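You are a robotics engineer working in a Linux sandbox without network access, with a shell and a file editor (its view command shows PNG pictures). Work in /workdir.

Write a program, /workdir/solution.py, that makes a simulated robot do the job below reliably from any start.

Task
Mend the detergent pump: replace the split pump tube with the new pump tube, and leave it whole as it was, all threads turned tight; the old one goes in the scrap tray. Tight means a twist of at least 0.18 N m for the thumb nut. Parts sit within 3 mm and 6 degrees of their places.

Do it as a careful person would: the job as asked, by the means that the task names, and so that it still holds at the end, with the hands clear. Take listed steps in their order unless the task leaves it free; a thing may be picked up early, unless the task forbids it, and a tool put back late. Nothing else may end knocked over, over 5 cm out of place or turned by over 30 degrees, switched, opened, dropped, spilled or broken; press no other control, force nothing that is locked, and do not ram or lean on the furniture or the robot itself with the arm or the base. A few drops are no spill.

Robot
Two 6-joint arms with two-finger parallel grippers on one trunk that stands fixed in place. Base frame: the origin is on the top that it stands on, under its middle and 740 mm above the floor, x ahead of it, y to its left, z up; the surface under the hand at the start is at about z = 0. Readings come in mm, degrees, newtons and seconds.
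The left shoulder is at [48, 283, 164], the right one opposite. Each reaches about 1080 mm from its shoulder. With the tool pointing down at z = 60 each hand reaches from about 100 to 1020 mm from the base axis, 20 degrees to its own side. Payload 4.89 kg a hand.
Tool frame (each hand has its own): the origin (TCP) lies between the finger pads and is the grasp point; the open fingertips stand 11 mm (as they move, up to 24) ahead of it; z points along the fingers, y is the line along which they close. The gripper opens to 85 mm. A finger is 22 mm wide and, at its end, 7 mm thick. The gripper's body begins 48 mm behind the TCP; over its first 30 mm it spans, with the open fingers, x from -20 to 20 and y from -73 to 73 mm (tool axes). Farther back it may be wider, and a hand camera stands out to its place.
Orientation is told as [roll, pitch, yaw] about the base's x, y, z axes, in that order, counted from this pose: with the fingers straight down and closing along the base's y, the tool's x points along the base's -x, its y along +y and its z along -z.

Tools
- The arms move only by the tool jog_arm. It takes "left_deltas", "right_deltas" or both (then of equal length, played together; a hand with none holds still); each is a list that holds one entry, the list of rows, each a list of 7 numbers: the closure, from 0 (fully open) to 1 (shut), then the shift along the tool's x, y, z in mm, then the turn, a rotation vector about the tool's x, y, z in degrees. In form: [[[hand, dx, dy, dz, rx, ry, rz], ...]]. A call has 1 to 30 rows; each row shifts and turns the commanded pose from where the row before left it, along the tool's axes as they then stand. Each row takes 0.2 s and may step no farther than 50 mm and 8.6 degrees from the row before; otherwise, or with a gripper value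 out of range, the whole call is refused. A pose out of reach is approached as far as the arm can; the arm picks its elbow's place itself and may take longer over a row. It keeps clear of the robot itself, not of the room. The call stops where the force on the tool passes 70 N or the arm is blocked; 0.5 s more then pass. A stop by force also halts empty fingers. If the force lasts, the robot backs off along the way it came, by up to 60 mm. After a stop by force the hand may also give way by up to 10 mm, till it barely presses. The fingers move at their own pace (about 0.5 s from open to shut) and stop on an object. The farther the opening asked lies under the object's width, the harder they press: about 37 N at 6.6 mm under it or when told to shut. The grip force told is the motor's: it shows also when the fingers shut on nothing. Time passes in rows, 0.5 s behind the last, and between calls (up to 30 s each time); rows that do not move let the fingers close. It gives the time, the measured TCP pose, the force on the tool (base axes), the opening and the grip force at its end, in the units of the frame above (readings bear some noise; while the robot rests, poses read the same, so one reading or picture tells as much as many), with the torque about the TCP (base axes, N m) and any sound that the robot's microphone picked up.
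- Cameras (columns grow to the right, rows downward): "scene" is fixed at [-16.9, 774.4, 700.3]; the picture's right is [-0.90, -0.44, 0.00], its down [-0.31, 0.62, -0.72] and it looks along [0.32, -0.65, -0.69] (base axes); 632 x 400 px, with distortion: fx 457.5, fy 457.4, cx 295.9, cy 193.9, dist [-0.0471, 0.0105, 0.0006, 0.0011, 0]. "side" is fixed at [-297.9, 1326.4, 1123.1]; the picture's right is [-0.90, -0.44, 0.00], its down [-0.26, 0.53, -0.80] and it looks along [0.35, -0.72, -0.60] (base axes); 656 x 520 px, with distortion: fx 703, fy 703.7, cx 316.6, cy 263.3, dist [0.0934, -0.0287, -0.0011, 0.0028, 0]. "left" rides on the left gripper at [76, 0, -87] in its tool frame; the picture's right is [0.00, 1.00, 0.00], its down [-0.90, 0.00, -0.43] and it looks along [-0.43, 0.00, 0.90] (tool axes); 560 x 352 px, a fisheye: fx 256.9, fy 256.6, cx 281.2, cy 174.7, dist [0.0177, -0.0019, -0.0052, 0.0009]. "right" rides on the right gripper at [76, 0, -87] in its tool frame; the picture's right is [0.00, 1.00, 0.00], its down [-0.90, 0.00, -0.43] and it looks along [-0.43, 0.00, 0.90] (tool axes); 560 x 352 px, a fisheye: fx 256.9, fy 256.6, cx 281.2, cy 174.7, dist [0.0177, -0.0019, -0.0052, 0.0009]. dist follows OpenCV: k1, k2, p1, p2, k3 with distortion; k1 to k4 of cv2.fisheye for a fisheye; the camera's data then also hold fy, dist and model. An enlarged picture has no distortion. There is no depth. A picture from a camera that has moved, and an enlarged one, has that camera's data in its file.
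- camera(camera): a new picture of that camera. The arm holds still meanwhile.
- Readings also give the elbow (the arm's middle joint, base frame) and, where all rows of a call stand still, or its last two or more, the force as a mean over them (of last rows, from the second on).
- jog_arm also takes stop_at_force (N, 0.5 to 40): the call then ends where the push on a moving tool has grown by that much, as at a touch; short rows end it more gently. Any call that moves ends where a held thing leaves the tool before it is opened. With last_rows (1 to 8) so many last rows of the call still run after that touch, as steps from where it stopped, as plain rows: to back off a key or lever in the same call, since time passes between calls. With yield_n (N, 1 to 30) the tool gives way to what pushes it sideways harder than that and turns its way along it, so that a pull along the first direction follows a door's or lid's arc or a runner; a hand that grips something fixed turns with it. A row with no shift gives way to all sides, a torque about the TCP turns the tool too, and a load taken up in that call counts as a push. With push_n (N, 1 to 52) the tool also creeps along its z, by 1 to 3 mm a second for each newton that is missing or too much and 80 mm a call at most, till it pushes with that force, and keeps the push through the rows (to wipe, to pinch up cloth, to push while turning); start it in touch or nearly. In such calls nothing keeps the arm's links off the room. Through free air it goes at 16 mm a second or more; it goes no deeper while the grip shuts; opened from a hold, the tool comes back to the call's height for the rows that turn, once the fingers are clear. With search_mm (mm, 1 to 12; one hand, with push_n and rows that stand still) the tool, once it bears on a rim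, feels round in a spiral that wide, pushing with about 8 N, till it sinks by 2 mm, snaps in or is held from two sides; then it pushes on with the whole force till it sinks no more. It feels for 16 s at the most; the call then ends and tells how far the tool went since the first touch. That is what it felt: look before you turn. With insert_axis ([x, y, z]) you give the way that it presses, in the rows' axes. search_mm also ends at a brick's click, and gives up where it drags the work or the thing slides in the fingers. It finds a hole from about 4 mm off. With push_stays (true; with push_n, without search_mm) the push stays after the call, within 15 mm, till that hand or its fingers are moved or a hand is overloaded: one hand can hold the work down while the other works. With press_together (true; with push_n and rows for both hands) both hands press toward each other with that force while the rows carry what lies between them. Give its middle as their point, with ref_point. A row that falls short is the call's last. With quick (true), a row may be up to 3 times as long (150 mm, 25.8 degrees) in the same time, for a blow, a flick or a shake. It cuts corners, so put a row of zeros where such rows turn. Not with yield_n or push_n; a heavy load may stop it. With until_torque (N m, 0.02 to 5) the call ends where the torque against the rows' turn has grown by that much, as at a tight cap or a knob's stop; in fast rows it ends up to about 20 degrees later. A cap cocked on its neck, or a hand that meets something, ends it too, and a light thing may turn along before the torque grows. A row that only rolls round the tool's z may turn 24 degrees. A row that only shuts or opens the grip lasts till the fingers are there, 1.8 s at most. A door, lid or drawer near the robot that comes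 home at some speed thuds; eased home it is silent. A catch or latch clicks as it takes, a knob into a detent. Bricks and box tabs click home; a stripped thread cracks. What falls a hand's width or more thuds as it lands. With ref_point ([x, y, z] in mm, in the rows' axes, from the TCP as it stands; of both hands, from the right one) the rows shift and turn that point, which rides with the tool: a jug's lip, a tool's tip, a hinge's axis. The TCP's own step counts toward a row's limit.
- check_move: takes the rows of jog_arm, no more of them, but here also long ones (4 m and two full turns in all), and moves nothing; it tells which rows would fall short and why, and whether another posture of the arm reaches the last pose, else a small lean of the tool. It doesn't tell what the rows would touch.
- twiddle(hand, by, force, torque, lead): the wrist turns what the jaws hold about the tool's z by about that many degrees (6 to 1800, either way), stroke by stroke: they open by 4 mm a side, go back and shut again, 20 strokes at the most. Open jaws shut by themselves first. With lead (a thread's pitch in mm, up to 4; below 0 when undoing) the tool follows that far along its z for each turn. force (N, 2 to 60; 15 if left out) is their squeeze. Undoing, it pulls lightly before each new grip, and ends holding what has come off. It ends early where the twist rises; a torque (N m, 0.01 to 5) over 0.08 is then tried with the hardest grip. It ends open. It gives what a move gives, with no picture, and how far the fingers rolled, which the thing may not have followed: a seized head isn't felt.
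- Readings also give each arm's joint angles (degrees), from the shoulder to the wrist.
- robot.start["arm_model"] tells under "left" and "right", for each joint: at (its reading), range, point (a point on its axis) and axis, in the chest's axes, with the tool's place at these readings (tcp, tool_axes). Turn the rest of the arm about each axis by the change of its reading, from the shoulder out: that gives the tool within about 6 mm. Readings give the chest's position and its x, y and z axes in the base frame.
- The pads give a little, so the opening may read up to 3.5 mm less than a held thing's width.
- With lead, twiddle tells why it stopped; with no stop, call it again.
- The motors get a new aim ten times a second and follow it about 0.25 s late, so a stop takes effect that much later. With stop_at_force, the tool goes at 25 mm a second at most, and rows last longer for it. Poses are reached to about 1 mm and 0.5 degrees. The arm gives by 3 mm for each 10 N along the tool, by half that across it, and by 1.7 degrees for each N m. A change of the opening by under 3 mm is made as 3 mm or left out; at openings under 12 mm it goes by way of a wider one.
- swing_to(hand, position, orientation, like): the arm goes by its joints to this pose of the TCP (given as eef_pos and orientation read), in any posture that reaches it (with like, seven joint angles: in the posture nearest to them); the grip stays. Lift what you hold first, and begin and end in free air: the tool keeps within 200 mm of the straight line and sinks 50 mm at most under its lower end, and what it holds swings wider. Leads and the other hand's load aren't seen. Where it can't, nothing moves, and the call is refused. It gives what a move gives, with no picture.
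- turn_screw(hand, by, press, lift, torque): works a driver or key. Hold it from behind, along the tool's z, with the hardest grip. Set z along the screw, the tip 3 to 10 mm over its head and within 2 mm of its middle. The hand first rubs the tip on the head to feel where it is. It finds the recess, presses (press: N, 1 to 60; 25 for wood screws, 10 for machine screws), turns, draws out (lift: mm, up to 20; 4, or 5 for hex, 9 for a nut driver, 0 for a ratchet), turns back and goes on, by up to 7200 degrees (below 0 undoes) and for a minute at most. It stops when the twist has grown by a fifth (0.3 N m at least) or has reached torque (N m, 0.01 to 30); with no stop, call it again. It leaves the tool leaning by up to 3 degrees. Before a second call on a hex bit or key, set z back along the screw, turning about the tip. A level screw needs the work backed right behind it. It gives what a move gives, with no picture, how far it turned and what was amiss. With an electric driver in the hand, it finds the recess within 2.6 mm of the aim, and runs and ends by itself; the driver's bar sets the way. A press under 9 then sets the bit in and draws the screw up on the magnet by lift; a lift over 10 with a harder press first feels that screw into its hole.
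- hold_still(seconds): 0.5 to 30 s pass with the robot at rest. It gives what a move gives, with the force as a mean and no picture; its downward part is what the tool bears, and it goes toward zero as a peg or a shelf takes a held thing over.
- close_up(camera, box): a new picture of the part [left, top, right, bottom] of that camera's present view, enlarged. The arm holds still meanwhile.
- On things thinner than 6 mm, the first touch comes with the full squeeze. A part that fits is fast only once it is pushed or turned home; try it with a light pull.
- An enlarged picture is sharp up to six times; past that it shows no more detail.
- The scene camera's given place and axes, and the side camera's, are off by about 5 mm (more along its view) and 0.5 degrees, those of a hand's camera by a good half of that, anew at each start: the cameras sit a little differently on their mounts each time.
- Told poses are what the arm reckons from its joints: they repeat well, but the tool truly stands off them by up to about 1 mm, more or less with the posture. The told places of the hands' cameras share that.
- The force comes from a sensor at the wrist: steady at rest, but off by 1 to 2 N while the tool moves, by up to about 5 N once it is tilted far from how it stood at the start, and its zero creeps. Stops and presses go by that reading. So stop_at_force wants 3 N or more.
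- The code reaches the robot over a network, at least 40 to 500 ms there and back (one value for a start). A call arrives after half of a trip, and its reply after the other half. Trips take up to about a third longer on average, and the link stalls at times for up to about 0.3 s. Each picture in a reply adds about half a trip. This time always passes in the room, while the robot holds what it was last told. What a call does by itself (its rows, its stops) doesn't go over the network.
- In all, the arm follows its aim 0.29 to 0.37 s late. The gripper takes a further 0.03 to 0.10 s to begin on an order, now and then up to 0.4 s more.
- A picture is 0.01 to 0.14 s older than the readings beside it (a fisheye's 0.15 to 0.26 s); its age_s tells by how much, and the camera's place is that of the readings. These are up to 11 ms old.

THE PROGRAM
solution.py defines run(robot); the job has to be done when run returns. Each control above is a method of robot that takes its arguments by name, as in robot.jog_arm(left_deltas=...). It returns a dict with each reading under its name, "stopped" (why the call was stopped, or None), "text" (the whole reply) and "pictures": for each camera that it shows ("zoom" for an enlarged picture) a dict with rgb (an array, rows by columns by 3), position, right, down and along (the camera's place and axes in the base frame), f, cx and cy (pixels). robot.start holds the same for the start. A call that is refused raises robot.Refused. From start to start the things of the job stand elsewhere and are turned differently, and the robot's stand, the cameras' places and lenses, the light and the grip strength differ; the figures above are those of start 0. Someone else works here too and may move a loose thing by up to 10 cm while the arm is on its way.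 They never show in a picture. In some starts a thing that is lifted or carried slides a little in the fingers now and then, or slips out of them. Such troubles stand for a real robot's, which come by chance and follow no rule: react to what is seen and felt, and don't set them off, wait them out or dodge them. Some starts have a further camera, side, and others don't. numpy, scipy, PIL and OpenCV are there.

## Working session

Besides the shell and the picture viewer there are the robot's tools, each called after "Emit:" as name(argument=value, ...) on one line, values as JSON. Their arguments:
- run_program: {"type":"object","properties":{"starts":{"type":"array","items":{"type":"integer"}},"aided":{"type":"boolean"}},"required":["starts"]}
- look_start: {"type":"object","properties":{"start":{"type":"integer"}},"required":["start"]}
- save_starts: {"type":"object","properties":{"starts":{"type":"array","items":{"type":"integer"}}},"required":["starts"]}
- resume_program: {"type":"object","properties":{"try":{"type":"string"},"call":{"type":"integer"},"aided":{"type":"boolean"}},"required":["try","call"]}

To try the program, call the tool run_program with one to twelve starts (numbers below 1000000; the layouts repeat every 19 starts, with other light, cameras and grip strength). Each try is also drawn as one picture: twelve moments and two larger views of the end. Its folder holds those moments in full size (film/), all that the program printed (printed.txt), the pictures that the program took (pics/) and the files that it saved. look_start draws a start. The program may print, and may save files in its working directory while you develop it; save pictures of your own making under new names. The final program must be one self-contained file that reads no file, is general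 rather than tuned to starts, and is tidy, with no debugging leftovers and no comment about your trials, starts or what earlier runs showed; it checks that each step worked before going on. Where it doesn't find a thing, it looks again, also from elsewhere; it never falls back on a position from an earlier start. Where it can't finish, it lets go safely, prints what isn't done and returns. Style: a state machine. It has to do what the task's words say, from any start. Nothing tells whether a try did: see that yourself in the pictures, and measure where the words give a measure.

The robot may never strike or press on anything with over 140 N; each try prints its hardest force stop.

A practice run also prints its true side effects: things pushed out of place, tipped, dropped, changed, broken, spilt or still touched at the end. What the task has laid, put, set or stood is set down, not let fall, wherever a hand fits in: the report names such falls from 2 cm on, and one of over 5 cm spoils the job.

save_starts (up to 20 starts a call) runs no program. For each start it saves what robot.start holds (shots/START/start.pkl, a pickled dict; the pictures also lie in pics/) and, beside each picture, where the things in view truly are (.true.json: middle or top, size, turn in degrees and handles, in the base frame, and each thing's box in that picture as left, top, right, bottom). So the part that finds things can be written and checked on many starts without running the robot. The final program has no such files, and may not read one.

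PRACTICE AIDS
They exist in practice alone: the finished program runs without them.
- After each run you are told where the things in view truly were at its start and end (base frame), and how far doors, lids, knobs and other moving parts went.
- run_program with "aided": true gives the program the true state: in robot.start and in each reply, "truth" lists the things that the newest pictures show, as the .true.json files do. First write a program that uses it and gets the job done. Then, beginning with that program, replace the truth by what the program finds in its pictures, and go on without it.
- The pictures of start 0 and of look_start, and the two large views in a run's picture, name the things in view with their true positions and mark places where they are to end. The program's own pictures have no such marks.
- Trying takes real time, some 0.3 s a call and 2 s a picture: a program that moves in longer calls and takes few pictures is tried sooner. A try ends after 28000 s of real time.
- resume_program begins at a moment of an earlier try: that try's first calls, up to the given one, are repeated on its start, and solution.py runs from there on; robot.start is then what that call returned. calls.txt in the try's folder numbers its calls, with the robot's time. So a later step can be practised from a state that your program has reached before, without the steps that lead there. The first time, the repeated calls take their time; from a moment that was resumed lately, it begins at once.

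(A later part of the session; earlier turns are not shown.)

Emit:
run_program(starts=[0,2,4,5,6,7,8,10,11,12,14,18], aided=true)

```text
start 0: the program ran to its end; ended at 1100 s after 315 calls; force stops 0; side effects: none; picture: runs/011_start0/film.png
truly, at the start (base frame, mm): pump body middle [334.0, 22.0, 53.0], turned -40.0 degrees; new pump tube middle [286.0, 444.0, 22.0], turned 59.0 degrees; pump rotor middle [344.0, 34.0, 73.0], turned -40.0 degrees; pump cover middle [344.0, 34.0, 100.0], turned -40.0 degrees; thumb nut middle [304.0, 67.0, 103.0], turned -40.0 degrees; thumb nut middle [384.0, 0.0, 103.0], turned -40.0 degrees; split pump tube middle [329.0, 16.0, 74.0], turned -40.0 degrees; scrap top [326.0, -208.0, 4.0], turned -83.0 degrees; pump leaflet middle [599.0, 114.0, 133.0], turned -92.0 degrees; scrap tray middle [326.0, -208.0, 15.0], turned -83.0 degrees; spares board middle [329.0, 355.0, 4.0], turned -82.0 degrees
truly, at the end (base frame, mm): pump body middle [333.0, 25.0, 53.0], turned -40.0 degrees; new pump tube middle [327.0, 17.0, 74.0], turned -40.0 degrees; pump rotor middle [342.0, 37.0, 73.0], turned -39.0 degrees; pump cover middle [342.0, 36.0, 100.0], turned -39.0 degrees; thumb nut middle [302.0, 69.0, 103.0], turned -86.0 degrees; thumb nut middle [382.0, 3.0, 103.0], turned -150.0 degrees; split pump tube middle [318.0, -209.0, 20.0], turned -84.0 degrees; scrap top [326.0, -208.0, 4.0], turned -83.0 degrees; pump leaflet middle [599.0, 114.0, 133.0], turned -92.0 degrees; scrap tray middle [326.0, -208.0, 15.0], turned -83.0 degrees

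start 2: the program ran to its end; ended at 596 s after 156 calls; force stops 0; side effects: none; picture: runs/011_start2/film.png
truly, at the start (base frame, mm): pump body middle [328.0, 63.0, 53.0], turned -96.0 degrees; new pump tube middle [315.0, 391.0, 24.0], turned -5.0 degrees; pump rotor middle [343.0, 61.0, 73.0], turned -96.0 degrees; pump cover middle [343.0, 61.0, 100.0], turned -96.0 degrees; thumb nut middle [348.0, 113.0, 103.0], turned -96.0 degrees; thumb nut middle [338.0, 9.0, 103.0], turned -96.0 degrees; split pump tube middle [320.0, 63.0, 74.0], turned -96.0 degrees; scrap top [343.0, -217.0, 4.0], turned -97.0 degrees; pump leaflet middle [575.0, 73.0, 133.0], turned -89.0 degrees; spares board middle [340.0, 341.0, 4.0], turned -86.0 degrees; scrap tray middle [343.0, -217.0, 15.0], turned -97.0 degrees
truly, at the end (base frame, mm): pump body middle [326.0, 64.0, 53.0], turned -95.0 degrees; new pump tube middle [315.0, 391.0, 24.0], turned -5.0 degrees; pump rotor middle [312.0, -86.0, 15.0], turned -120.0 degrees; pump cover middle [176.0, -87.0, 11.0], turned -150.0 degrees; thumb nut middle [377.0, -89.0, 9.0], turned 3.0 degrees; thumb nut middle [390.0, 203.0, 9.0], turned -147.0 degrees; split pump tube middle [336.0, -216.0, 20.0], turned -97.0 degrees; scrap top [343.0, -217.0, 4.0], turned -97.0 degrees; scrap tray middle [343.0, -217.0, 15.0], turned -97.0 degrees
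Trouble in find (new tube): the arm does not reach
Trouble in recover (new tube): the arm does not reach
Trouble in recover (new tube): the arm does not reach
Trouble in recover (new tube): the arm does not reach
Trouble in recover (new tube): the arm does not reach
Trouble in recover (new tube): the arm does not reach
Not done: putting the new tube on the pump.
Not done: putting the rotor on the pump.
Not done: putting the cover on the pump.
Not done: putting the first thumb nut on the pump.
Not done: putting the second thumb nut on the pump.

start 4: the program ran to its end; ended at 1182 s after 314 calls; force stops 0; side effects: none; picture: runs/011_start4/film.png
truly, at the start (base frame, mm): pump body middle [359.0, -92.0, 53.0], turned -123.0 degrees; new pump tube middle [281.0, 304.0, 24.0], turned -162.0 degrees; pump rotor middle [372.0, -100.0, 73.0], turned -123.0 degrees; pump cover middle [372.0, -100.0, 100.0], turned -123.0 degrees; thumb nut middle [400.0, -56.0, 103.0], turned -123.0 degrees; thumb nut middle [344.0, -143.0, 103.0], turned -123.0 degrees; split pump tube middle [352.0, -87.0, 74.0], turned -123.0 degrees; scrap top [315.0, -281.0, 4.0], turned -93.0 degrees; pump leaflet middle [583.0, -42.0, 133.0], turned -93.0 degrees; scrap tray middle [315.0, -281.0, 15.0], turned -93.0 degrees
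truly, at the end (base frame, mm): pump body middle [357.0, -90.0, 53.0], turned -123.0 degrees; new pump tube middle [350.0, -85.0, 74.0], turned -122.0 degrees; pump rotor middle [370.0, -98.0, 73.0], turned -123.0 degrees; pump cover middle [370.0, -98.0, 100.0], turned -122.0 degrees; thumb nut middle [398.0, -54.0, 103.0], turned -127.0 degrees; thumb nut middle [342.0, -142.0, 103.0], turned 150.0 degrees; split pump tube middle [306.0, -281.0, 20.0], turned -93.0 degrees; scrap top [315.0, -281.0, 4.0], turned -93.0 degrees; pump leaflet middle [583.0, -42.0, 133.0], turned -93.0 degrees; scrap tray middle [315.0, -281.0, 15.0], turned -93.0 degrees

start 5: the program ran to its end; ended at 1112 s after 314 calls; force stops 0; side effects: none; picture: runs/011_start5/film.png
truly, at the start (base frame, mm): pump body middle [319.0, -7.0, 53.0], turned -96.0 degrees; new pump tube middle [270.0, 354.0, 24.0], turned 176.0 degrees; pump rotor middle [334.0, -9.0, 73.0], turned -96.0 degrees; pump cover middle [334.0, -9.0, 100.0], turned -96.0 degrees; thumb nut middle [340.0, 43.0, 103.0], turned -96.0 degrees; thumb nut middle [329.0, -61.0, 103.0], turned -96.0 degrees; split pump tube middle [311.0, -6.0, 74.0], turned -96.0 degrees; scrap top [339.0, -188.0, 4.0], turned -85.0 degrees; pump leaflet middle [585.0, 34.0, 133.0], turned -83.0 degrees; scrap tray middle [339.0, -188.0, 15.0], turned -85.0 degrees
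truly, at the end (base frame, mm): pump body middle [317.0, -5.0, 53.0], turned -95.0 degrees; new pump tube middle [307.0, -4.0, 74.0], turned -95.0 degrees; pump rotor middle [331.0, -6.0, 73.0], turned -95.0 degrees; pump cover middle [332.0, -6.0, 100.0], turned -95.0 degrees; thumb nut middle [336.0, 46.0, 103.0], turned -127.0 degrees; thumb nut middle [327.0, -58.0, 103.0], turned -136.0 degrees; split pump tube middle [332.0, -188.0, 20.0], turned -86.0 degrees; scrap top [339.0, -188.0, 4.0], turned -85.0 degrees; pump leaflet middle [585.0, 34.0, 133.0], turned -83.0 degrees; scrap tray middle [339.0, -188.0, 15.0], turned -85.0 degrees

start 6: the program ran to its end; ended at 1057 s after 314 calls; force stops 0; side effects: none; picture: runs/011_start6/film.png
truly, at the start (base frame, mm): pump body middle [329.0, 114.0, 53.0], turned -100.0 degrees; new pump tube middle [211.0, 372.0, 24.0], turned -132.0 degrees; pump rotor middle [344.0, 112.0, 73.0], turned -100.0 degrees; pump cover middle [344.0, 112.0, 100.0], turned -100.0 degrees; thumb nut middle [353.0, 163.0, 103.0], turned -100.0 degrees; thumb nut middle [335.0, 60.0, 103.0], turned -100.0 degrees; split pump tube middle [321.0, 116.0, 74.0], turned -100.0 degrees; scrap top [299.0, -241.0, 4.0], turned -80.0 degrees; pump leaflet middle [527.0, 61.0, 133.0], turned -91.0 degrees; scrap tray middle [299.0, -241.0, 15.0], turned -80.0 degrees; spares board middle [273.0, 323.0, 4.0], turned -80.0 degrees
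truly, at the end (base frame, mm): pump body middle [326.0, 114.0, 53.0], turned -99.0 degrees; new pump tube middle [317.0, 115.0, 74.0], turned -100.0 degrees; pump rotor middle [341.0, 112.0, 73.0], turned -99.0 degrees; pump cover middle [341.0, 111.0, 100.0], turned -100.0 degrees; thumb nut middle [349.0, 163.0, 103.0], turned -108.0 degrees; thumb nut middle [332.0, 60.0, 103.0], turned -131.0 degrees; split pump tube middle [290.0, -242.0, 20.0], turned -80.0 degrees; scrap top [299.0, -241.0, 4.0], turned -80.0 degrees; pump leaflet middle [527.0, 61.0, 133.0], turned -91.0 degrees; spares board middle [273.0, 323.0, 4.0], turned -80.0 degrees

start 7: the program ran to its end; ended at 1133 s after 315 calls; force stops 0; side effects: none; picture: runs/011_start7/film.png
truly, at the start (base frame, mm): pump body middle [261.0, 111.0, 53.0], turned -90.0 degrees; new pump tube middle [230.0, 361.0, 24.0], turned -119.0 degrees; pump rotor middle [276.0, 111.0, 73.0], turned -90.0 degrees; pump cover middle [276.0, 111.0, 100.0], turned -90.0 degrees; thumb nut middle [276.0, 163.0, 103.0], turned -90.0 degrees; thumb nut middle [276.0, 59.0, 103.0], turned -90.0 degrees; split pump tube middle [252.0, 111.0, 74.0], turned -90.0 degrees; scrap top [334.0, -213.0, 4.0], turned -116.0 degrees; pump leaflet middle [608.0, 70.0, 133.0], turned -90.0 degrees; scrap tray middle [334.0, -213.0, 15.0], turned -116.0 degrees; spares board middle [332.0, 361.0, 4.0], turned -93.0 degrees
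truly, at the end (base frame, mm): pump body middle [258.0, 112.0, 53.0], turned -89.0 degrees; new pump tube middle [249.0, 112.0, 74.0], turned -90.0 degrees; pump rotor middle [273.0, 112.0, 73.0], turned -90.0 degrees; pump cover middle [273.0, 111.0, 100.0], turned -89.0 degrees; thumb nut middle [273.0, 164.0, 103.0], turned 4.0 degrees; thumb nut middle [274.0, 60.0, 103.0], turned 172.0 degrees; split pump tube middle [327.0, -209.0, 20.0], turned -116.0 degrees; scrap top [334.0, -213.0, 4.0], turned -116.0 degrees; pump leaflet middle [608.0, 70.0, 133.0], turned -90.0 degrees; spares board middle [332.0, 361.0, 4.0], turned -93.0 degrees; scrap tray middle [334.0, -213.0, 15.0], turned -116.0 degrees

start 8: the program ran to its end; ended at 1108 s after 315 calls; force stops 0; side effects: none; picture: runs/011_start8/film.png
truly, at the start (base frame, mm): pump body middle [357.0, 39.0, 53.0], turned -113.0 degrees; new pump tube middle [288.0, 363.0, 24.0], turned -97.0 degrees; pump rotor middle [370.0, 34.0, 73.0], turned -113.0 degrees; pump cover middle [370.0, 34.0, 100.0], turned -113.0 degrees; thumb nut middle [390.0, 82.0, 103.0], turned -113.0 degrees; thumb nut middle [350.0, -14.0, 103.0], turned -113.0 degrees; split pump tube middle [349.0, 43.0, 74.0], turned -113.0 degrees; scrap top [320.0, -231.0, 4.0], turned -94.0 degrees; pump leaflet middle [590.0, 59.0, 133.0], turned -90.0 degrees; scrap tray middle [320.0, -231.0, 15.0], turned -94.0 degrees; spares board middle [330.0, 381.0, 4.0], turned -88.0 degrees
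truly, at the end (base frame, mm): pump body middle [353.0, 40.0, 53.0], turned -113.0 degrees; new pump tube middle [346.0, 43.0, 74.0], turned -113.0 degrees; pump rotor middle [367.0, 34.0, 73.0], turned -113.0 degrees; pump cover middle [367.0, 34.0, 100.0], turned -113.0 degrees; thumb nut middle [387.0, 82.0, 103.0], turned -145.0 degrees; thumb nut middle [347.0, -13.0, 103.0], turned 156.0 degrees; split pump tube middle [311.0, -230.0, 20.0], turned -95.0 degrees; scrap top [320.0, -231.0, 4.0], turned -94.0 degrees; pump leaflet middle [590.0, 59.0, 133.0], turned -90.0 degrees; scrap tray middle [320.0, -231.0, 15.0], turned -94.0 degrees

start 10: the program ran to its end; ended at 1050 s after 297 calls; force stops 0; side effects: none; picture: runs/011_start10/film.png
truly, at the start (base frame, mm): pump body middle [258.0, -43.0, 53.0], turned -62.0 degrees; new pump tube middle [284.0, 341.0, 24.0], turned 65.0 degrees; pump rotor middle [271.0, -36.0, 73.0], turned -62.0 degrees; pump cover middle [271.0, -36.0, 100.0], turned -62.0 degrees; thumb nut middle [247.0, 10.0, 103.0], turned -62.0 degrees; thumb nut middle [295.0, -83.0, 103.0], turned -62.0 degrees; split pump tube middle [250.0, -47.0, 74.0], turned -62.0 degrees; scrap top [316.0, -272.0, 4.0], turned -61.0 degrees; pump leaflet middle [613.0, 48.0, 133.0], turned -87.0 degrees; scrap tray middle [316.0, -272.0, 15.0], turned -61.0 degrees
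truly, at the end (base frame, mm): pump body middle [256.0, -40.0, 53.0], turned -61.0 degrees; new pump tube middle [249.0, -44.0, 74.0], turned -61.0 degrees; pump rotor middle [269.0, -33.0, 73.0], turned -61.0 degrees; pump cover middle [268.0, -33.0, 100.0], turned -61.0 degrees; thumb nut middle [243.0, 13.0, 103.0], turned -127.0 degrees; thumb nut middle [294.0, -78.0, 103.0], turned -77.0 degrees; split pump tube middle [308.0, -276.0, 20.0], turned -62.0 degrees; scrap top [316.0, -272.0, 4.0], turned -61.0 degrees; scrap tray middle [316.0, -272.0, 15.0], turned -61.0 degrees; pump leaflet middle [613.0, 48.0, 133.0], turned -87.0 degrees

start 11: the program ran to its end; ended at 1111 s after 337 calls; force stops 0; side effects: none; picture: runs/011_start11/film.png
truly, at the start (base frame, mm): pump body middle [359.0, 1.0, 53.0], turned -113.0 degrees; new pump tube middle [276.0, 406.0, 24.0], turned -112.0 degrees; pump rotor middle [373.0, -4.0, 73.0], turned -113.0 degrees; pump cover middle [373.0, -4.0, 100.0], turned -113.0 degrees; thumb nut middle [393.0, 44.0, 103.0], turned -113.0 degrees; thumb nut middle [353.0, -53.0, 103.0], turned -113.0 degrees; split pump tube middle [351.0, 5.0, 74.0], turned -113.0 degrees; scrap top [319.0, -229.0, 4.0], turned -118.0 degrees; pump leaflet middle [581.0, 14.0, 133.0], turned -83.0 degrees; scrap tray middle [319.0, -229.0, 15.0], turned -118.0 degrees
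truly, at the end (base frame, mm): pump body middle [356.0, 3.0, 53.0], turned -111.0 degrees; new pump tube middle [348.0, 6.0, 74.0], turned -111.0 degrees; pump rotor middle [371.0, -3.0, 73.0], turned -111.0 degrees; pump cover middle [371.0, -4.0, 100.0], turned -111.0 degrees; thumb nut middle [389.0, 46.0, 103.0], turned -153.0 degrees; thumb nut middle [352.0, -51.0, 103.0], turned -143.0 degrees; split pump tube middle [310.0, -226.0, 20.0], turned -118.0 degrees; scrap top [319.0, -229.0, 4.0], turned -118.0 degrees; pump leaflet middle [581.0, 14.0, 133.0], turned -83.0 degrees; scrap tray middle [319.0, -229.0, 15.0], turned -118.0 degrees
Trouble in take (first thumb nut): the first thumb nut has moved

start 12: the program ran to its end; ended at 1101 s after 319 calls; force stops 0; side effects: none; picture: runs/011_start12/film.png
truly, at the start (base frame, mm): pump body middle [291.0, 10.0, 53.0], turned -67.0 degrees; new pump tube middle [258.0, 414.0, 24.0], turned 1.0 degrees; pump rotor middle [304.0, 15.0, 73.0], turned -67.0 degrees; pump cover middle [304.0, 15.0, 100.0], turned -67.0 degrees; thumb nut middle [284.0, 63.0, 103.0], turned -67.0 degrees; thumb nut middle [325.0, -32.0, 103.0], turned -67.0 degrees; split pump tube middle [283.0, 6.0, 74.0], turned -67.0 degrees; scrap top [382.0, -222.0, 4.0], turned -61.0 degrees; pump leaflet middle [590.0, 137.0, 133.0], turned -99.0 degrees; scrap tray middle [382.0, -222.0, 15.0], turned -61.0 degrees; spares board middle [328.0, 392.0, 4.0], turned -86.0 degrees
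truly, at the end (base frame, mm): pump body middle [287.0, 11.0, 53.0], turned -66.0 degrees; new pump tube middle [279.0, 7.0, 74.0], turned -67.0 degrees; pump rotor middle [300.0, 17.0, 73.0], turned -66.0 degrees; pump cover middle [300.0, 17.0, 100.0], turned -66.0 degrees; thumb nut middle [280.0, 64.0, 103.0], turned -154.0 degrees; thumb nut middle [321.0, -31.0, 103.0], turned 161.0 degrees; split pump tube middle [375.0, -225.0, 20.0], turned -61.0 degrees; scrap top [382.0, -222.0, 4.0], turned -61.0 degrees; scrap tray middle [382.0, -222.0, 15.0], turned -61.0 degrees; pump leaflet middle [590.0, 137.0, 133.0], turned -99.0 degrees

start 14: the program ran to its end; ended at 727 s after 231 calls; force stops 0; side effects: none; picture: runs/011_start14/film.png
truly, at the start (base frame, mm): pump body middle [248.0, -12.0, 53.0], turned -122.0 degrees; new pump tube middle [291.0, 364.0, 24.0], turned 6.0 degrees; pump rotor middle [261.0, -20.0, 73.0], turned -122.0 degrees; pump cover middle [261.0, -20.0, 100.0], turned -122.0 degrees; thumb nut middle [289.0, 23.0, 103.0], turned -122.0 degrees; thumb nut middle [233.0, -64.0, 103.0], turned -122.0 degrees; split pump tube middle [241.0, -8.0, 74.0], turned -122.0 degrees; scrap top [398.0, -242.0, 4.0], turned -120.0 degrees; pump leaflet middle [591.0, 132.0, 133.0], turned -92.0 degrees; scrap tray middle [398.0, -242.0, 15.0], turned -120.0 degrees
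truly, at the end (base frame, mm): pump body middle [247.0, -10.0, 53.0], turned -122.0 degrees; new pump tube middle [239.0, -6.0, 74.0], turned -123.0 degrees; pump rotor middle [259.0, -19.0, 73.0], turned -123.0 degrees; pump cover middle [193.0, -199.0, 11.0], turned -150.0 degrees; thumb nut middle [358.0, 91.0, 9.0], turned -161.0 degrees; thumb nut middle [383.0, -78.0, 9.0], turned -157.0 degrees; split pump tube middle [391.0, -237.0, 20.0], turned -121.0 degrees; scrap top [398.0, -242.0, 4.0], turned -120.0 degrees; scrap tray middle [398.0, -242.0, 15.0], turned -120.0 degrees
Trouble in find (cover): the arm does not reach
Trouble in find (cover): the arm does not reach
Trouble in find (cover): the arm does not reach
Trouble in find (cover): the arm does not reach
Trouble in find (cover): the arm does not reach
Trouble in find (cover): the arm does not reach
Not done: putting the cover on the pump.
Not done: putting the first thumb nut on the pump.
Not done: putting the second thumb nut on the pump.

start 18: the program ran to its end; ended at 1079 s after 314 calls; force stops 0; side effects: none; picture: runs/011_start18/film.png
truly, at the start (base frame, mm): pump body middle [298.0, 0.0, 53.0], turned -104.0 degrees; new pump tube middle [209.0, 411.0, 24.0], turned -17.0 degrees; pump rotor middle [313.0, -4.0, 73.0], turned -104.0 degrees; pump cover middle [313.0, -4.0, 100.0], turned -104.0 degrees; thumb nut middle [325.0, 47.0, 103.0], turned -104.0 degrees; thumb nut middle [300.0, -54.0, 103.0], turned -104.0 degrees; split pump tube middle [290.0, 2.0, 74.0], turned -104.0 degrees; scrap top [354.0, -198.0, 4.0], turned -96.0 degrees; pump leaflet middle [538.0, 146.0, 133.0], turned -84.0 degrees; scrap tray middle [354.0, -198.0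, 15.0], turned -96.0 degrees
truly, at the end (base frame, mm): pump body middle [296.0, 2.0, 53.0], turned -102.0 degrees; new pump tube middle [287.0, 4.0, 74.0], turned -103.0 degrees; pump rotor middle [311.0, -1.0, 73.0], turned -102.0 degrees; pump cover middle [311.0, -2.0, 100.0], turned -102.0 degrees; thumb nut middle [321.0, 50.0, 103.0], turned -158.0 degrees; thumb nut middle [300.0, -52.0, 103.0], turned 151.0 degrees; split pump tube middle [346.0, -198.0, 20.0], turned -96.0 degrees; scrap top [354.0, -198.0, 4.0], turned -96.0 degrees; pump leaflet middle [538.0, 146.0, 133.0], turned -84.0 degrees; scrap tray middle [354.0, -198.0, 15.0], turned -96.0 degrees
```

```bash
cd /workdir && ls && wc -l src/*.py && cat src/a_geom.py src/b_models.py
```

```text
build.py
dev
dims.py
dv.py
e1.py
e2.py
e3.py
e4.py
e5.py
e6.py
e7.py
ed.py
hooks.py
lg.sh
lib0.py
mont.py
pics
pk.py
rect.py
runs
shots
show.py
solution.py
src
start0
t1.py
t2.py
t3.py
t4.py
t5.py
v
x1.py
   64 src/a_geom.py
   79 src/b_models.py
  110 src/c_vision.py
   41 src/d_search.py
  132 src/e_hand.py
  475 src/f_job.py
  901 total
import math

import cv2
import numpy as np
from scipy.ndimage import gaussian_filter1d
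from scipy.spatial.transform import Rotation


# ------------------------------------------------------------------ geometry

UP = np.array([0.0, 0.0, 1.0])
inv = np.linalg.inv


def turn(vector):
    return Rotation.from_rotvec(vector, degrees=True).as_matrix()


def turn_vector(rotation):
    return Rotation.from_matrix(rotation).as_rotvec(degrees=True)


def frame(origin, rotation):
    pose = np.eye(4)
    pose[:3, :3], pose[:3, 3] = rotation, origin
    return pose


def at(x=0.0, y=0.0, z=0.0, yaw=0.0, pitch=0.0):
    return frame((x, y, z), turn(UP * yaw) @ turn((0, pitch, 0)))


def apply(pose, points):
    return points @ pose[:3, :3].T + pose[:3, 3]


def unit(vectors):
    return vectors / np.maximum(np.linalg.norm(vectors, axis=-1, keepdims=True), 1e-9)


def wrap(angle, period=360):
    return (angle + period / 2) % period - period / 2


def lean_of(pose):
    """The turn about a level axis that takes the vertical to the pose's z."""
    axis = np.cross(UP, pose[:3, 2])
    return unit(axis) * math.degrees(math.atan2(np.linalg.norm(axis), pose[2, 2]))


def tilt_of(pose):
    return np.linalg.norm(lean_of(pose))


def yaw_of(pose):
    upright = turn(-lean_of(pose)) @ pose[:3, :3]
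    return math.degrees(math.atan2(upright[1, 0], upright[0, 0]))


def apart(first, second):
    """Level distance between two poses."""
    return np.linalg.norm(first[:2, 3] - second[:2, 3])


# -------------------------------------------------------------------- shapes

# Weights on log RGB; each rises by 1 or more from the background into such a surface.
WHITE = np.array([2.0, 2.0, 2.0])
DARK = -WHITE
RED = np.array([5.0, -2.5, -2.5])
TEAL = np.array([-7.0, 7.0, 0.0])
GLASS = np.array([-16.0, 8.0, 8.0])
RUBBER = np.array([7.0, 5.0, -12.0])


def box(x, y, width, depth, corner=0.0):
    """Signed distance to a rounded rectangle."""
    def distance(px, py):
        dx, dy = abs(px - x) - width / 2 + corner, abs(py - y) - depth / 2 + corner
        return np.hypot(np.maximum(dx, 0), np.maximum(dy, 0)) + np.minimum(np.maximum(dx, dy), 0) - corner
    return distance


def disc(x, y, radius):
    return box(x, y, 2 * radius, 2 * radius, radius)


def horseshoe(radius, width, legs):
    """Signed distance to a half ring about the origin whose legs run toward -y."""
    return lambda px, py: np.maximum(abs(np.hypot(px, np.maximum(py, 0)) - radius) - width / 2, -legs - py)


class Prism:
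    """An upright solid over a plan. Without a colour it only hides what lies behind it."""

    def __init__(self, plan, foot, top, colour=None, fillet=0.0, spacing=2.0):
        self.plan, self.foot, self.top, self.colour, self.fillet = plan, foot, top, colour, fillet
        if colour is not None:
            x, y = np.mgrid[-110.3:110:spacing, -110.3:110:spacing].reshape(2, -1)
            depth = -plan(x, y)
            x, y, depth = (values[(depth > 0) & (depth <= spacing)] for values in (x, y, depth))
            slope = [plan(x + 0.01, y) + depth, plan(x, y + 0.01) + depth, 0 * x]
            self.normals = unit(np.column_stack(slope))
            self.points = np.column_stack([x, y, 0 * x]) + self.normals * (depth - fillet)[:, None]

    def outline(self, eye):
        """Points of the silhouette seen from eye, and its outward normals there."""
        facing = np.sum((eye - self.points) * self.normals, axis=1) > self.fillet
        points = self.points + np.outer(np.where(facing, self.foot + self.fillet, self.top - self.fillet), UP)
        normals = unit(np.cross(np.cross(UP, self.normals), eye - points - self.fillet * self.normals))
        return points + self.fillet * normals, normals

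    def hides(self, points, eye):
        rise = (np.linspace(self.foot + self.fillet, self.top - self.fillet, 5)[:, None] - points[:, 2])
        share = rise / (eye[2] - points[:, 2])
        x, y = (points[:, i] + share * (eye[i] - points[:, i]) for i in (0, 1))
        return np.any((share > 0.005) & (self.plan(x, y) < 0), axis=0)


def finger_shape(opening):
    tip = -np.interp(opening, (26, 40, 85), (24, 22.7, 11))
    return [prism for side in (-1, 1) for prism in (
        Prism(box(0, side * (opening / 2 + 4), 25, 10), tip - 1, tip + 40),
        Prism(box(0, side * (opening / 2 + 14), 30, 18), tip + 6, tip + 45),
        Prism(box(0, side * (opening / 4 + 38), 42, 60), 24, 60))]


PUMP_SHAPE = [Prism(box(0, -15, 134, 130, 3), 0, 56, DARK, 2, spacing=3),
              Prism(horseshoe(37.8, 7, 32), 56, 89, WHITE),
              *(Prism(disc(x, 0, 9), 56, 89, WHITE) for x in (-52, 52)),
              *(Prism(box(x, -56, 4.6, 19), 56, 71, WHITE) for x in (-43, 43))]
TUBE_SHAPE = [Prism(horseshoe(28, 9.4, 56), 2.1, 11.5, RUBBER, 4.7),
              Prism(box(0, -56, 79.6, 14, 1), 0, 14, DARK, 1, spacing=1.5),
              Prism(box(0, -56, 24, 12, 2), 14, 35.5, DARK, 1.5)]
ROTOR_SHAPE = [Prism(box(0, 0, 60, 16, 1.5), 13, 16, RED, 1, spacing=1.5),
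               Prism(box(0, 0, 16, 60, 1.5), 13, 16, RED, 1, spacing=1.5),
               Prism(disc(0, 0, 9), 16, 29, RED, 1, spacing=1.5)]
COVER_SHAPE = [Prism(box(0, 0, 127.6, 83.6), 0, 5, GLASS, spacing=3),
               Prism(disc(0, 0, 10), 5, 21, TEAL, 0.8, spacing=1)]
NUT_SHAPE = [Prism(disc(0, 0, 13.1), 0, 15.5, DARK, 0.5, spacing=1)]
TRAY_SHAPE = [Prism(box(0, 0, 150, 190, 14), 20, 30, RED, spacing=5)]
```

```bash
cd /workdir && cat src/c_vision.py src/d_search.py src/e_hand.py
```

```text
# -------------------------------------------------------------------- vision

FIXED = (1e-6,) * 6

# How far edges are sought in each round of a fit (mm).
ROUGH = (10, 10, 7, 7, 5)
FAR = (8, 6, 6, 4, 3, 2, 1.5, 1.5)
NEAR = (3, 2, 1.5, 1.5)


class View:
    """A picture from the hand camera. mount is the shared correction to the camera's told place."""

    def __init__(self, picture, hand, opening, mount):
        self.picture, self.mount = picture, mount
        self.fingers = (finger_shape(opening), hand)
        self.told = frame(picture["position"], np.column_stack([picture[k] for k in ("right", "down", "along")]))
        self.light = np.log(cv2.GaussianBlur(np.float32(picture["rgb"]), (0, 0), 0.8) + 25)

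    @property
    def camera(self):
        return self.told @ self.mount

    def pixels(self, points):
        x, y, z = np.moveaxis(apply(inv(self.camera), points), -1, 0)
        lens, scale = self.picture, 1 / np.maximum(z, 1)
        if lens.get("model") == "fisheye":
            radius = np.hypot(x, y) + 1e-9
            angle = np.arctan2(radius, z)
            scale = np.where(angle < 1.05, angle * np.polyval([*lens["dist"][::-1], 1], angle ** 2), 9) / radius
        return lens["cx"] + lens["f"] * x * scale, lens["cy"] + lens.get("fy", lens["f"]) * y * scale

    def sample(self, points):
        """Log RGB at a two-dimensional array of points; NaN outside the picture."""
        u, v = (np.float32(np.clip(values, -9, 9999)) for values in self.pixels(points))
        return cv2.remap(self.light, u, v, cv2.INTER_LINEAR, borderValue=(np.nan,) * 3)

    def hidden(self, points, solids, clear=GLASS):
        hidden = np.zeros(len(points), bool)
        for shape, pose in [self.fingers, *solids]:
            local, eye = apply(inv(pose), points), apply(inv(pose), self.camera[:3, 3])
            for prism in shape:
                if prism.colour is not clear:
                    hidden |= prism.hides(local, eye)
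        return hidden

    def outline(self, shape, pose, others=()):
        """The shape's silhouette as far as it shows here: points, outward normals and colours."""
        eye = apply(inv(pose), self.camera[:3, 3])
        prisms = [prism for prism in shape if prism.colour is not None]
        points, normals = (np.vstack(column) for column in zip(*(prism.outline(eye) for prism in prisms)))
        colours = np.vstack([np.tile(prism.colour, (len(prism.points), 1)) for prism in prisms])
        points, normals = apply(pose, points), normals @ pose[:3, :3].T
        shown = np.isfinite(self.sample(points[None])[0, :, 0])
        shown &= ~self.hidden(points + normals, [(shape, pose), *others])
        return points[shown], normals[shown], colours[shown]

    def edges(self, points, normals, colours, reach):
        """How far along each normal, within reach, the colour ends, and by what contrast."""
        steps = np.linspace(-1.5, 1.5, 61) * reach
        profiles = np.einsum("ijk,ik->ij", self.sample(points[:, None] + normals[:, None] * steps[:, None]), colours)
        falls = np.nan_to_num(-gaussian_filter1d(profiles, 3, order=1, mode="nearest")) * 12
        best = np.argmax(falls * np.exp(-0.5 * (steps / reach) ** 2), axis=1).clip(2, 58)
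        rows, around = np.arange(len(points))[:, None], best[:, None] + np.arange(-2, 3)
        best += np.argmax(falls[rows, around], axis=1) - 2
        return steps[best], falls[rows[:, 0], best]


def equations(view, shape, pose, others, reach):
    """Edge offsets with their weights, and how small motions of the thing and of the camera change them."""
    points, normals, colours = view.outline(shape, pose, others)
    if not len(points):
        return np.zeros((0, 12)), np.zeros(0), np.zeros(0)
    reach = max(reach, 3 * np.linalg.norm(points[0] - view.camera[:3, 3]) / view.picture["f"])
    offsets, contrast = view.edges(points, normals, colours, reach)

    def motion(about):
        lever = np.radians(np.cross(points - about[:3, 3], normals))
        return np.hstack([normals @ about[:3, :3], lever @ about[:3, :3]])
    return np.hstack([motion(pose), -motion(view.camera)]) / reach, offsets / reach, np.clip(2 * contrast - 1, 0, 1)


def nudge(pose, motion):
    return pose @ frame(motion[:3], turn(motion[3:]))


def fit(shape, pose, views, freedom, others, reaches, mount_freedom=FIXED):
    """Pulls the shape's silhouette onto the pictures' edges.

    freedom is the expected error of the pose along and about its own axes; with mount_freedom
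    the camera's mount is refined too. Gives the pose and the share of the silhouette that matches.
    """
    stiffness, moved = 1 / np.r_[freedom, mount_freedom] ** 2, np.zeros(12)
    for reach in reaches:
        parts = [equations(view, shape, pose, others, reach) for view in views]
        slopes, offsets, trust = (np.concatenate(column) for column in zip(*parts))
        if len(offsets) < 12:
            return pose, 0.0
        step = np.zeros(12)
        for tolerance in (1, 0.6, 0.4, 0.4):
            weights = trust / (1 + ((offsets - slopes @ step) / tolerance) ** 2) ** 2 * 150 * len(views) / len(offsets)
            step = np.linalg.solve((slopes.T * weights) @ slopes + np.diag(stiffness),
                                   slopes.T @ (weights * offsets) - stiffness * moved)
        moved += step
        pose = nudge(pose, step[:6])
        views[0].mount[:] = nudge(views[0].mount, step[6:])
    enough = 0.4 * sum(len(prism.points) for prism in shape)
    return pose, np.sum(trust * (abs(offsets - slopes @ step) < 0.5)) / max(len(offsets), enough)


CELL = 2.5
BENCH_CELLS = np.moveaxis(np.mgrid[0:600:CELL, -560:760:CELL, 0:1], 0, -1)[:, :, 0]


def search(shape, views, centre, span, symmetry, count=4):
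    """The likeliest level poses of a shape within span of the centre, with its foot at that height."""
    margin = 48
    half = np.int32(np.array(span) / CELL)
    rows, columns = 2 * half
    x, y = half + margin
    cells = np.moveaxis(np.mgrid[-x:x, -y:y, 0:1], 0, -1)[:, :, 0] * CELL + centre
    yaws = np.arange(0, symmetry, 6)
    scores = np.zeros((len(yaws), rows, columns), np.float32)
    nearest = np.argmin([np.linalg.norm(cells - view.camera[:3, 3], axis=2) for view in views], axis=0)
    for prism in shape:
        level = cells + (prism.top - prism.fillet) * UP
        plane = np.float32(np.choose(nearest, [view.sample(level) @ prism.colour for view in views]))
        picks = np.linspace(0, len(prism.points) - 1, min(40, len(prism.points) // 3)).astype(int)
        pairs = np.stack([prism.points[picks] + (prism.fillet + side) * prism.normals[picks] for side in (-3, 4)], 1)
        for score, yaw in zip(scores, yaws):
            for (i, j, _), (k, m, _) in np.rint(pairs @ turn(UP * yaw).T / CELL).astype(int) + margin:
                contrast = plane[i:i + rows, j:j + columns] - plane[k:k + rows, m:m + columns]
                score += np.fmin(np.fmax(contrast, -0.5), 1.5)
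    best, poses = scores.max(axis=0), []
    for _ in range(count):
        i, j = np.unravel_index(best.argmax(), best.shape)
        poses.append(at(*cells[i + margin, j + margin], yaws[scores[:, i, j].argmax()]))
        cv2.circle(best, (int(j), int(i)), 6, -1e9, -1)
    return poses


def bare_bench(view, solids):
    """The cells of the bench that the view shows, and those that are grey and without sharp edges."""
    fine, coarse = (cv2.GaussianBlur(view.sample(BENCH_CELLS), (0, 0), blur) for blur in (0.8, 1.6))
    detail = abs(fine - coarse).max(axis=2)
    shown = np.isfinite(detail) & (unit(view.camera[:3, 3] - BENCH_CELLS)[..., 2] > 0.75)
    hidden = np.zeros(shown.shape, np.uint8)
    hidden[shown] = view.hidden(BENCH_CELLS[shown], solids, clear=False)
    return shown & (cv2.dilate(hidden, np.ones((9, 9))) == 0), (detail < 0.03) & (np.ptp(coarse, axis=2) < 0.4)


# ---------------------------------------------------------------------- hand

TO_TOOL = np.array([-1.0, 1.0, -1.0])
FULL_OPENING = 85.0


class Mishap(Exception):
    """A step did not work."""


class Hand:
    """One arm. Its pose has the origin at the TCP, z up along the fingers and the camera toward -x."""

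    def __init__(self, robot, side):
        self.robot, self.side, self.reading = robot, side, robot.start
        self.model = robot.start["arm_model"][side]
        self.joints = np.add(self.model["point"], robot.start["chest position"])
        self.closure = 0.0
        self.mount = np.eye(4)
        self.sight = View(robot.start["pictures"][side], self.pose, FULL_OPENING, self.mount)

    def read(self, name):
        return self.reading[f"{self.side}_{name}"]

    @property
    def pose(self):
        return frame(self.read("eef_pos"), Rotation.from_euler("xyz", self.read("orientation"), degrees=True).as_matrix())

    @property
    def opening(self):
        return self.read("grip_width")

    @property
    def holding(self):
        return self.opening > 6 and self.read("grip_force") > 3

    def reach(self, pose):
        """Level distance from the arm's column to the wrist."""
        return np.linalg.norm((apply(pose, 242 * UP) - self.joints[0])[:2])

    def heading(self, pose):
        """The yaw that the hand has there with its wrist in mid range."""
        x, y, _ = apply(pose, 242 * UP) - self.joints[0]
        return math.degrees(math.atan2(y, x) + math.asin(134 / max(134, math.hypot(x, y))))

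    def roll(self, pose):
        """About where the wrist's last joint stands at that pose."""
        now = self.pose
        return wrap(self.read("joint angles")[6] + yaw_of(pose) - yaw_of(now) - self.heading(pose) + self.heading(now))

    def rows(self, goals, step, swing=8):
        rows, last = [], self.pose
        for goal in goals:
            origin, lean, yaw = last[:3, 3], lean_of(last), yaw_of(last)
            shift, tip, spin = goal[:3, 3] - origin, lean_of(goal) - lean, yaw_of(goal) - yaw
            spin += 360 * round((self.roll(goal) - self.roll(last) - spin) / 360)
            count = math.ceil(max(np.linalg.norm(shift) / step, (abs(spin) + np.linalg.norm(tip)) / swing, 1))
            for share in np.arange(1, count + 1) / count:
                aim = frame(origin + share * shift, turn(lean + share * tip) @ turn(UP * (yaw + share * spin)))
                change, last = inv(last) @ aim, aim
                rows.append(np.r_[self.closure, TO_TOOL * change[:3, 3], TO_TOOL * turn_vector(change[:3, :3])].tolist())
        return rows

    def can_reach(self, *goals):
        rows = self.rows(goals, step=150, swing=30)
        return "fall short" not in self.robot.check_move(**{f"{self.side}_deltas": [rows]})["text"]

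    def jog(self, rows, **options):
        """Plays the rows and gives the reason if they were stopped."""
        for first in range(0, len(rows), 30):
            self.reading = self.robot.jog_arm(**{f"{self.side}_deltas": [rows[first:first + 30]]}, **options)
            if "out of reach" in self.reading["text"]:
                raise Mishap("the arm does not reach")
            if self.reading["stopped"]:
                break
        return self.reading["stopped"]

    def rest(self, rows=1):
        return [[self.closure, 0, 0, 0, 0, 0, 0]] * rows

    def move(self, *goals, step=35):
        stopped = self.jog(self.rows(goals, step) + self.rest(2))
        if stopped:
            raise Mishap(stopped)

    def feel(self, *goals, force=5, step=2):
        """Moves gently till it touches, and gives how far above the last goal the hand then is."""
        self.jog(self.rows(goals, step), stop_at_force=force)
        return self.pose[2, 3] - goals[-1][2, 3]

    def grip(self, opening):
        self.closure = float(np.clip(1 - opening / FULL_OPENING, 0, 1))
        self.jog(self.rest())

    def twiddle(self, **options):
        self.reading = self.robot.twiddle(hand=self.side, **options)
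        self.closure = 1.0 if self.read("grip_force") > 3 else 1 - self.opening / FULL_OPENING
        return self.reading["stopped"] or ""

    def holds_twist(self, twist):
        """Grips, turns clockwise in small steps and lets go; tells whether this twist was reached."""
        unloaded, opening, reached = self.read("moment")[2], self.opening, False
        self.grip(0)
        for _ in range(15):
            self.jog([[self.closure, 0, 0, 0, 0, 0, 2]])
            reached = self.read("moment")[2] - unloaded >= twist
            if reached:
                break
        self.grip(opening)
        return reached

    def look(self):
        return View(self.robot.camera(camera=self.side)["pictures"][self.side], self.pose, self.opening, self.mount)

    def look_closely(self, points):
        """An enlarged view that takes in these points."""
        pixels = np.column_stack(self.sight.pixels(apply(self.sight.fingers[1] @ inv(self.pose), points)))
        size = np.array(self.sight.light.shape[1::-1])
        half = np.clip(np.ptp(pixels, axis=0).max() / 2, 47, size.min() / 2)
        middle = np.clip((pixels.min(axis=0) + pixels.max(axis=0)) / 2, half, size - half)
        reply = self.robot.close_up(camera=self.side, box=np.r_[middle - half, middle + half].astype(int).tolist())
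        return View(reply["pictures"]["zoom"], self.pose, self.opening, self.mount)


def hand_points(opening):
    """Points on the underside of the fingers, the gripper's body and the camera."""
    half = opening / 2
    corners = [(11, half, -23), (11, half + 8, -23), (14, half + 18, -8), (20, half + 28, 15), (20, 73, 48), (42, 42, 78)]
    return np.array([(x * i, y * j, z) for x, y, z in corners for i in (-1, 0, 1) for j in (-1, 1)]
                    + [(x, y, 68) for x in (-60, -100) for y in (-25, 0, 25)])
```

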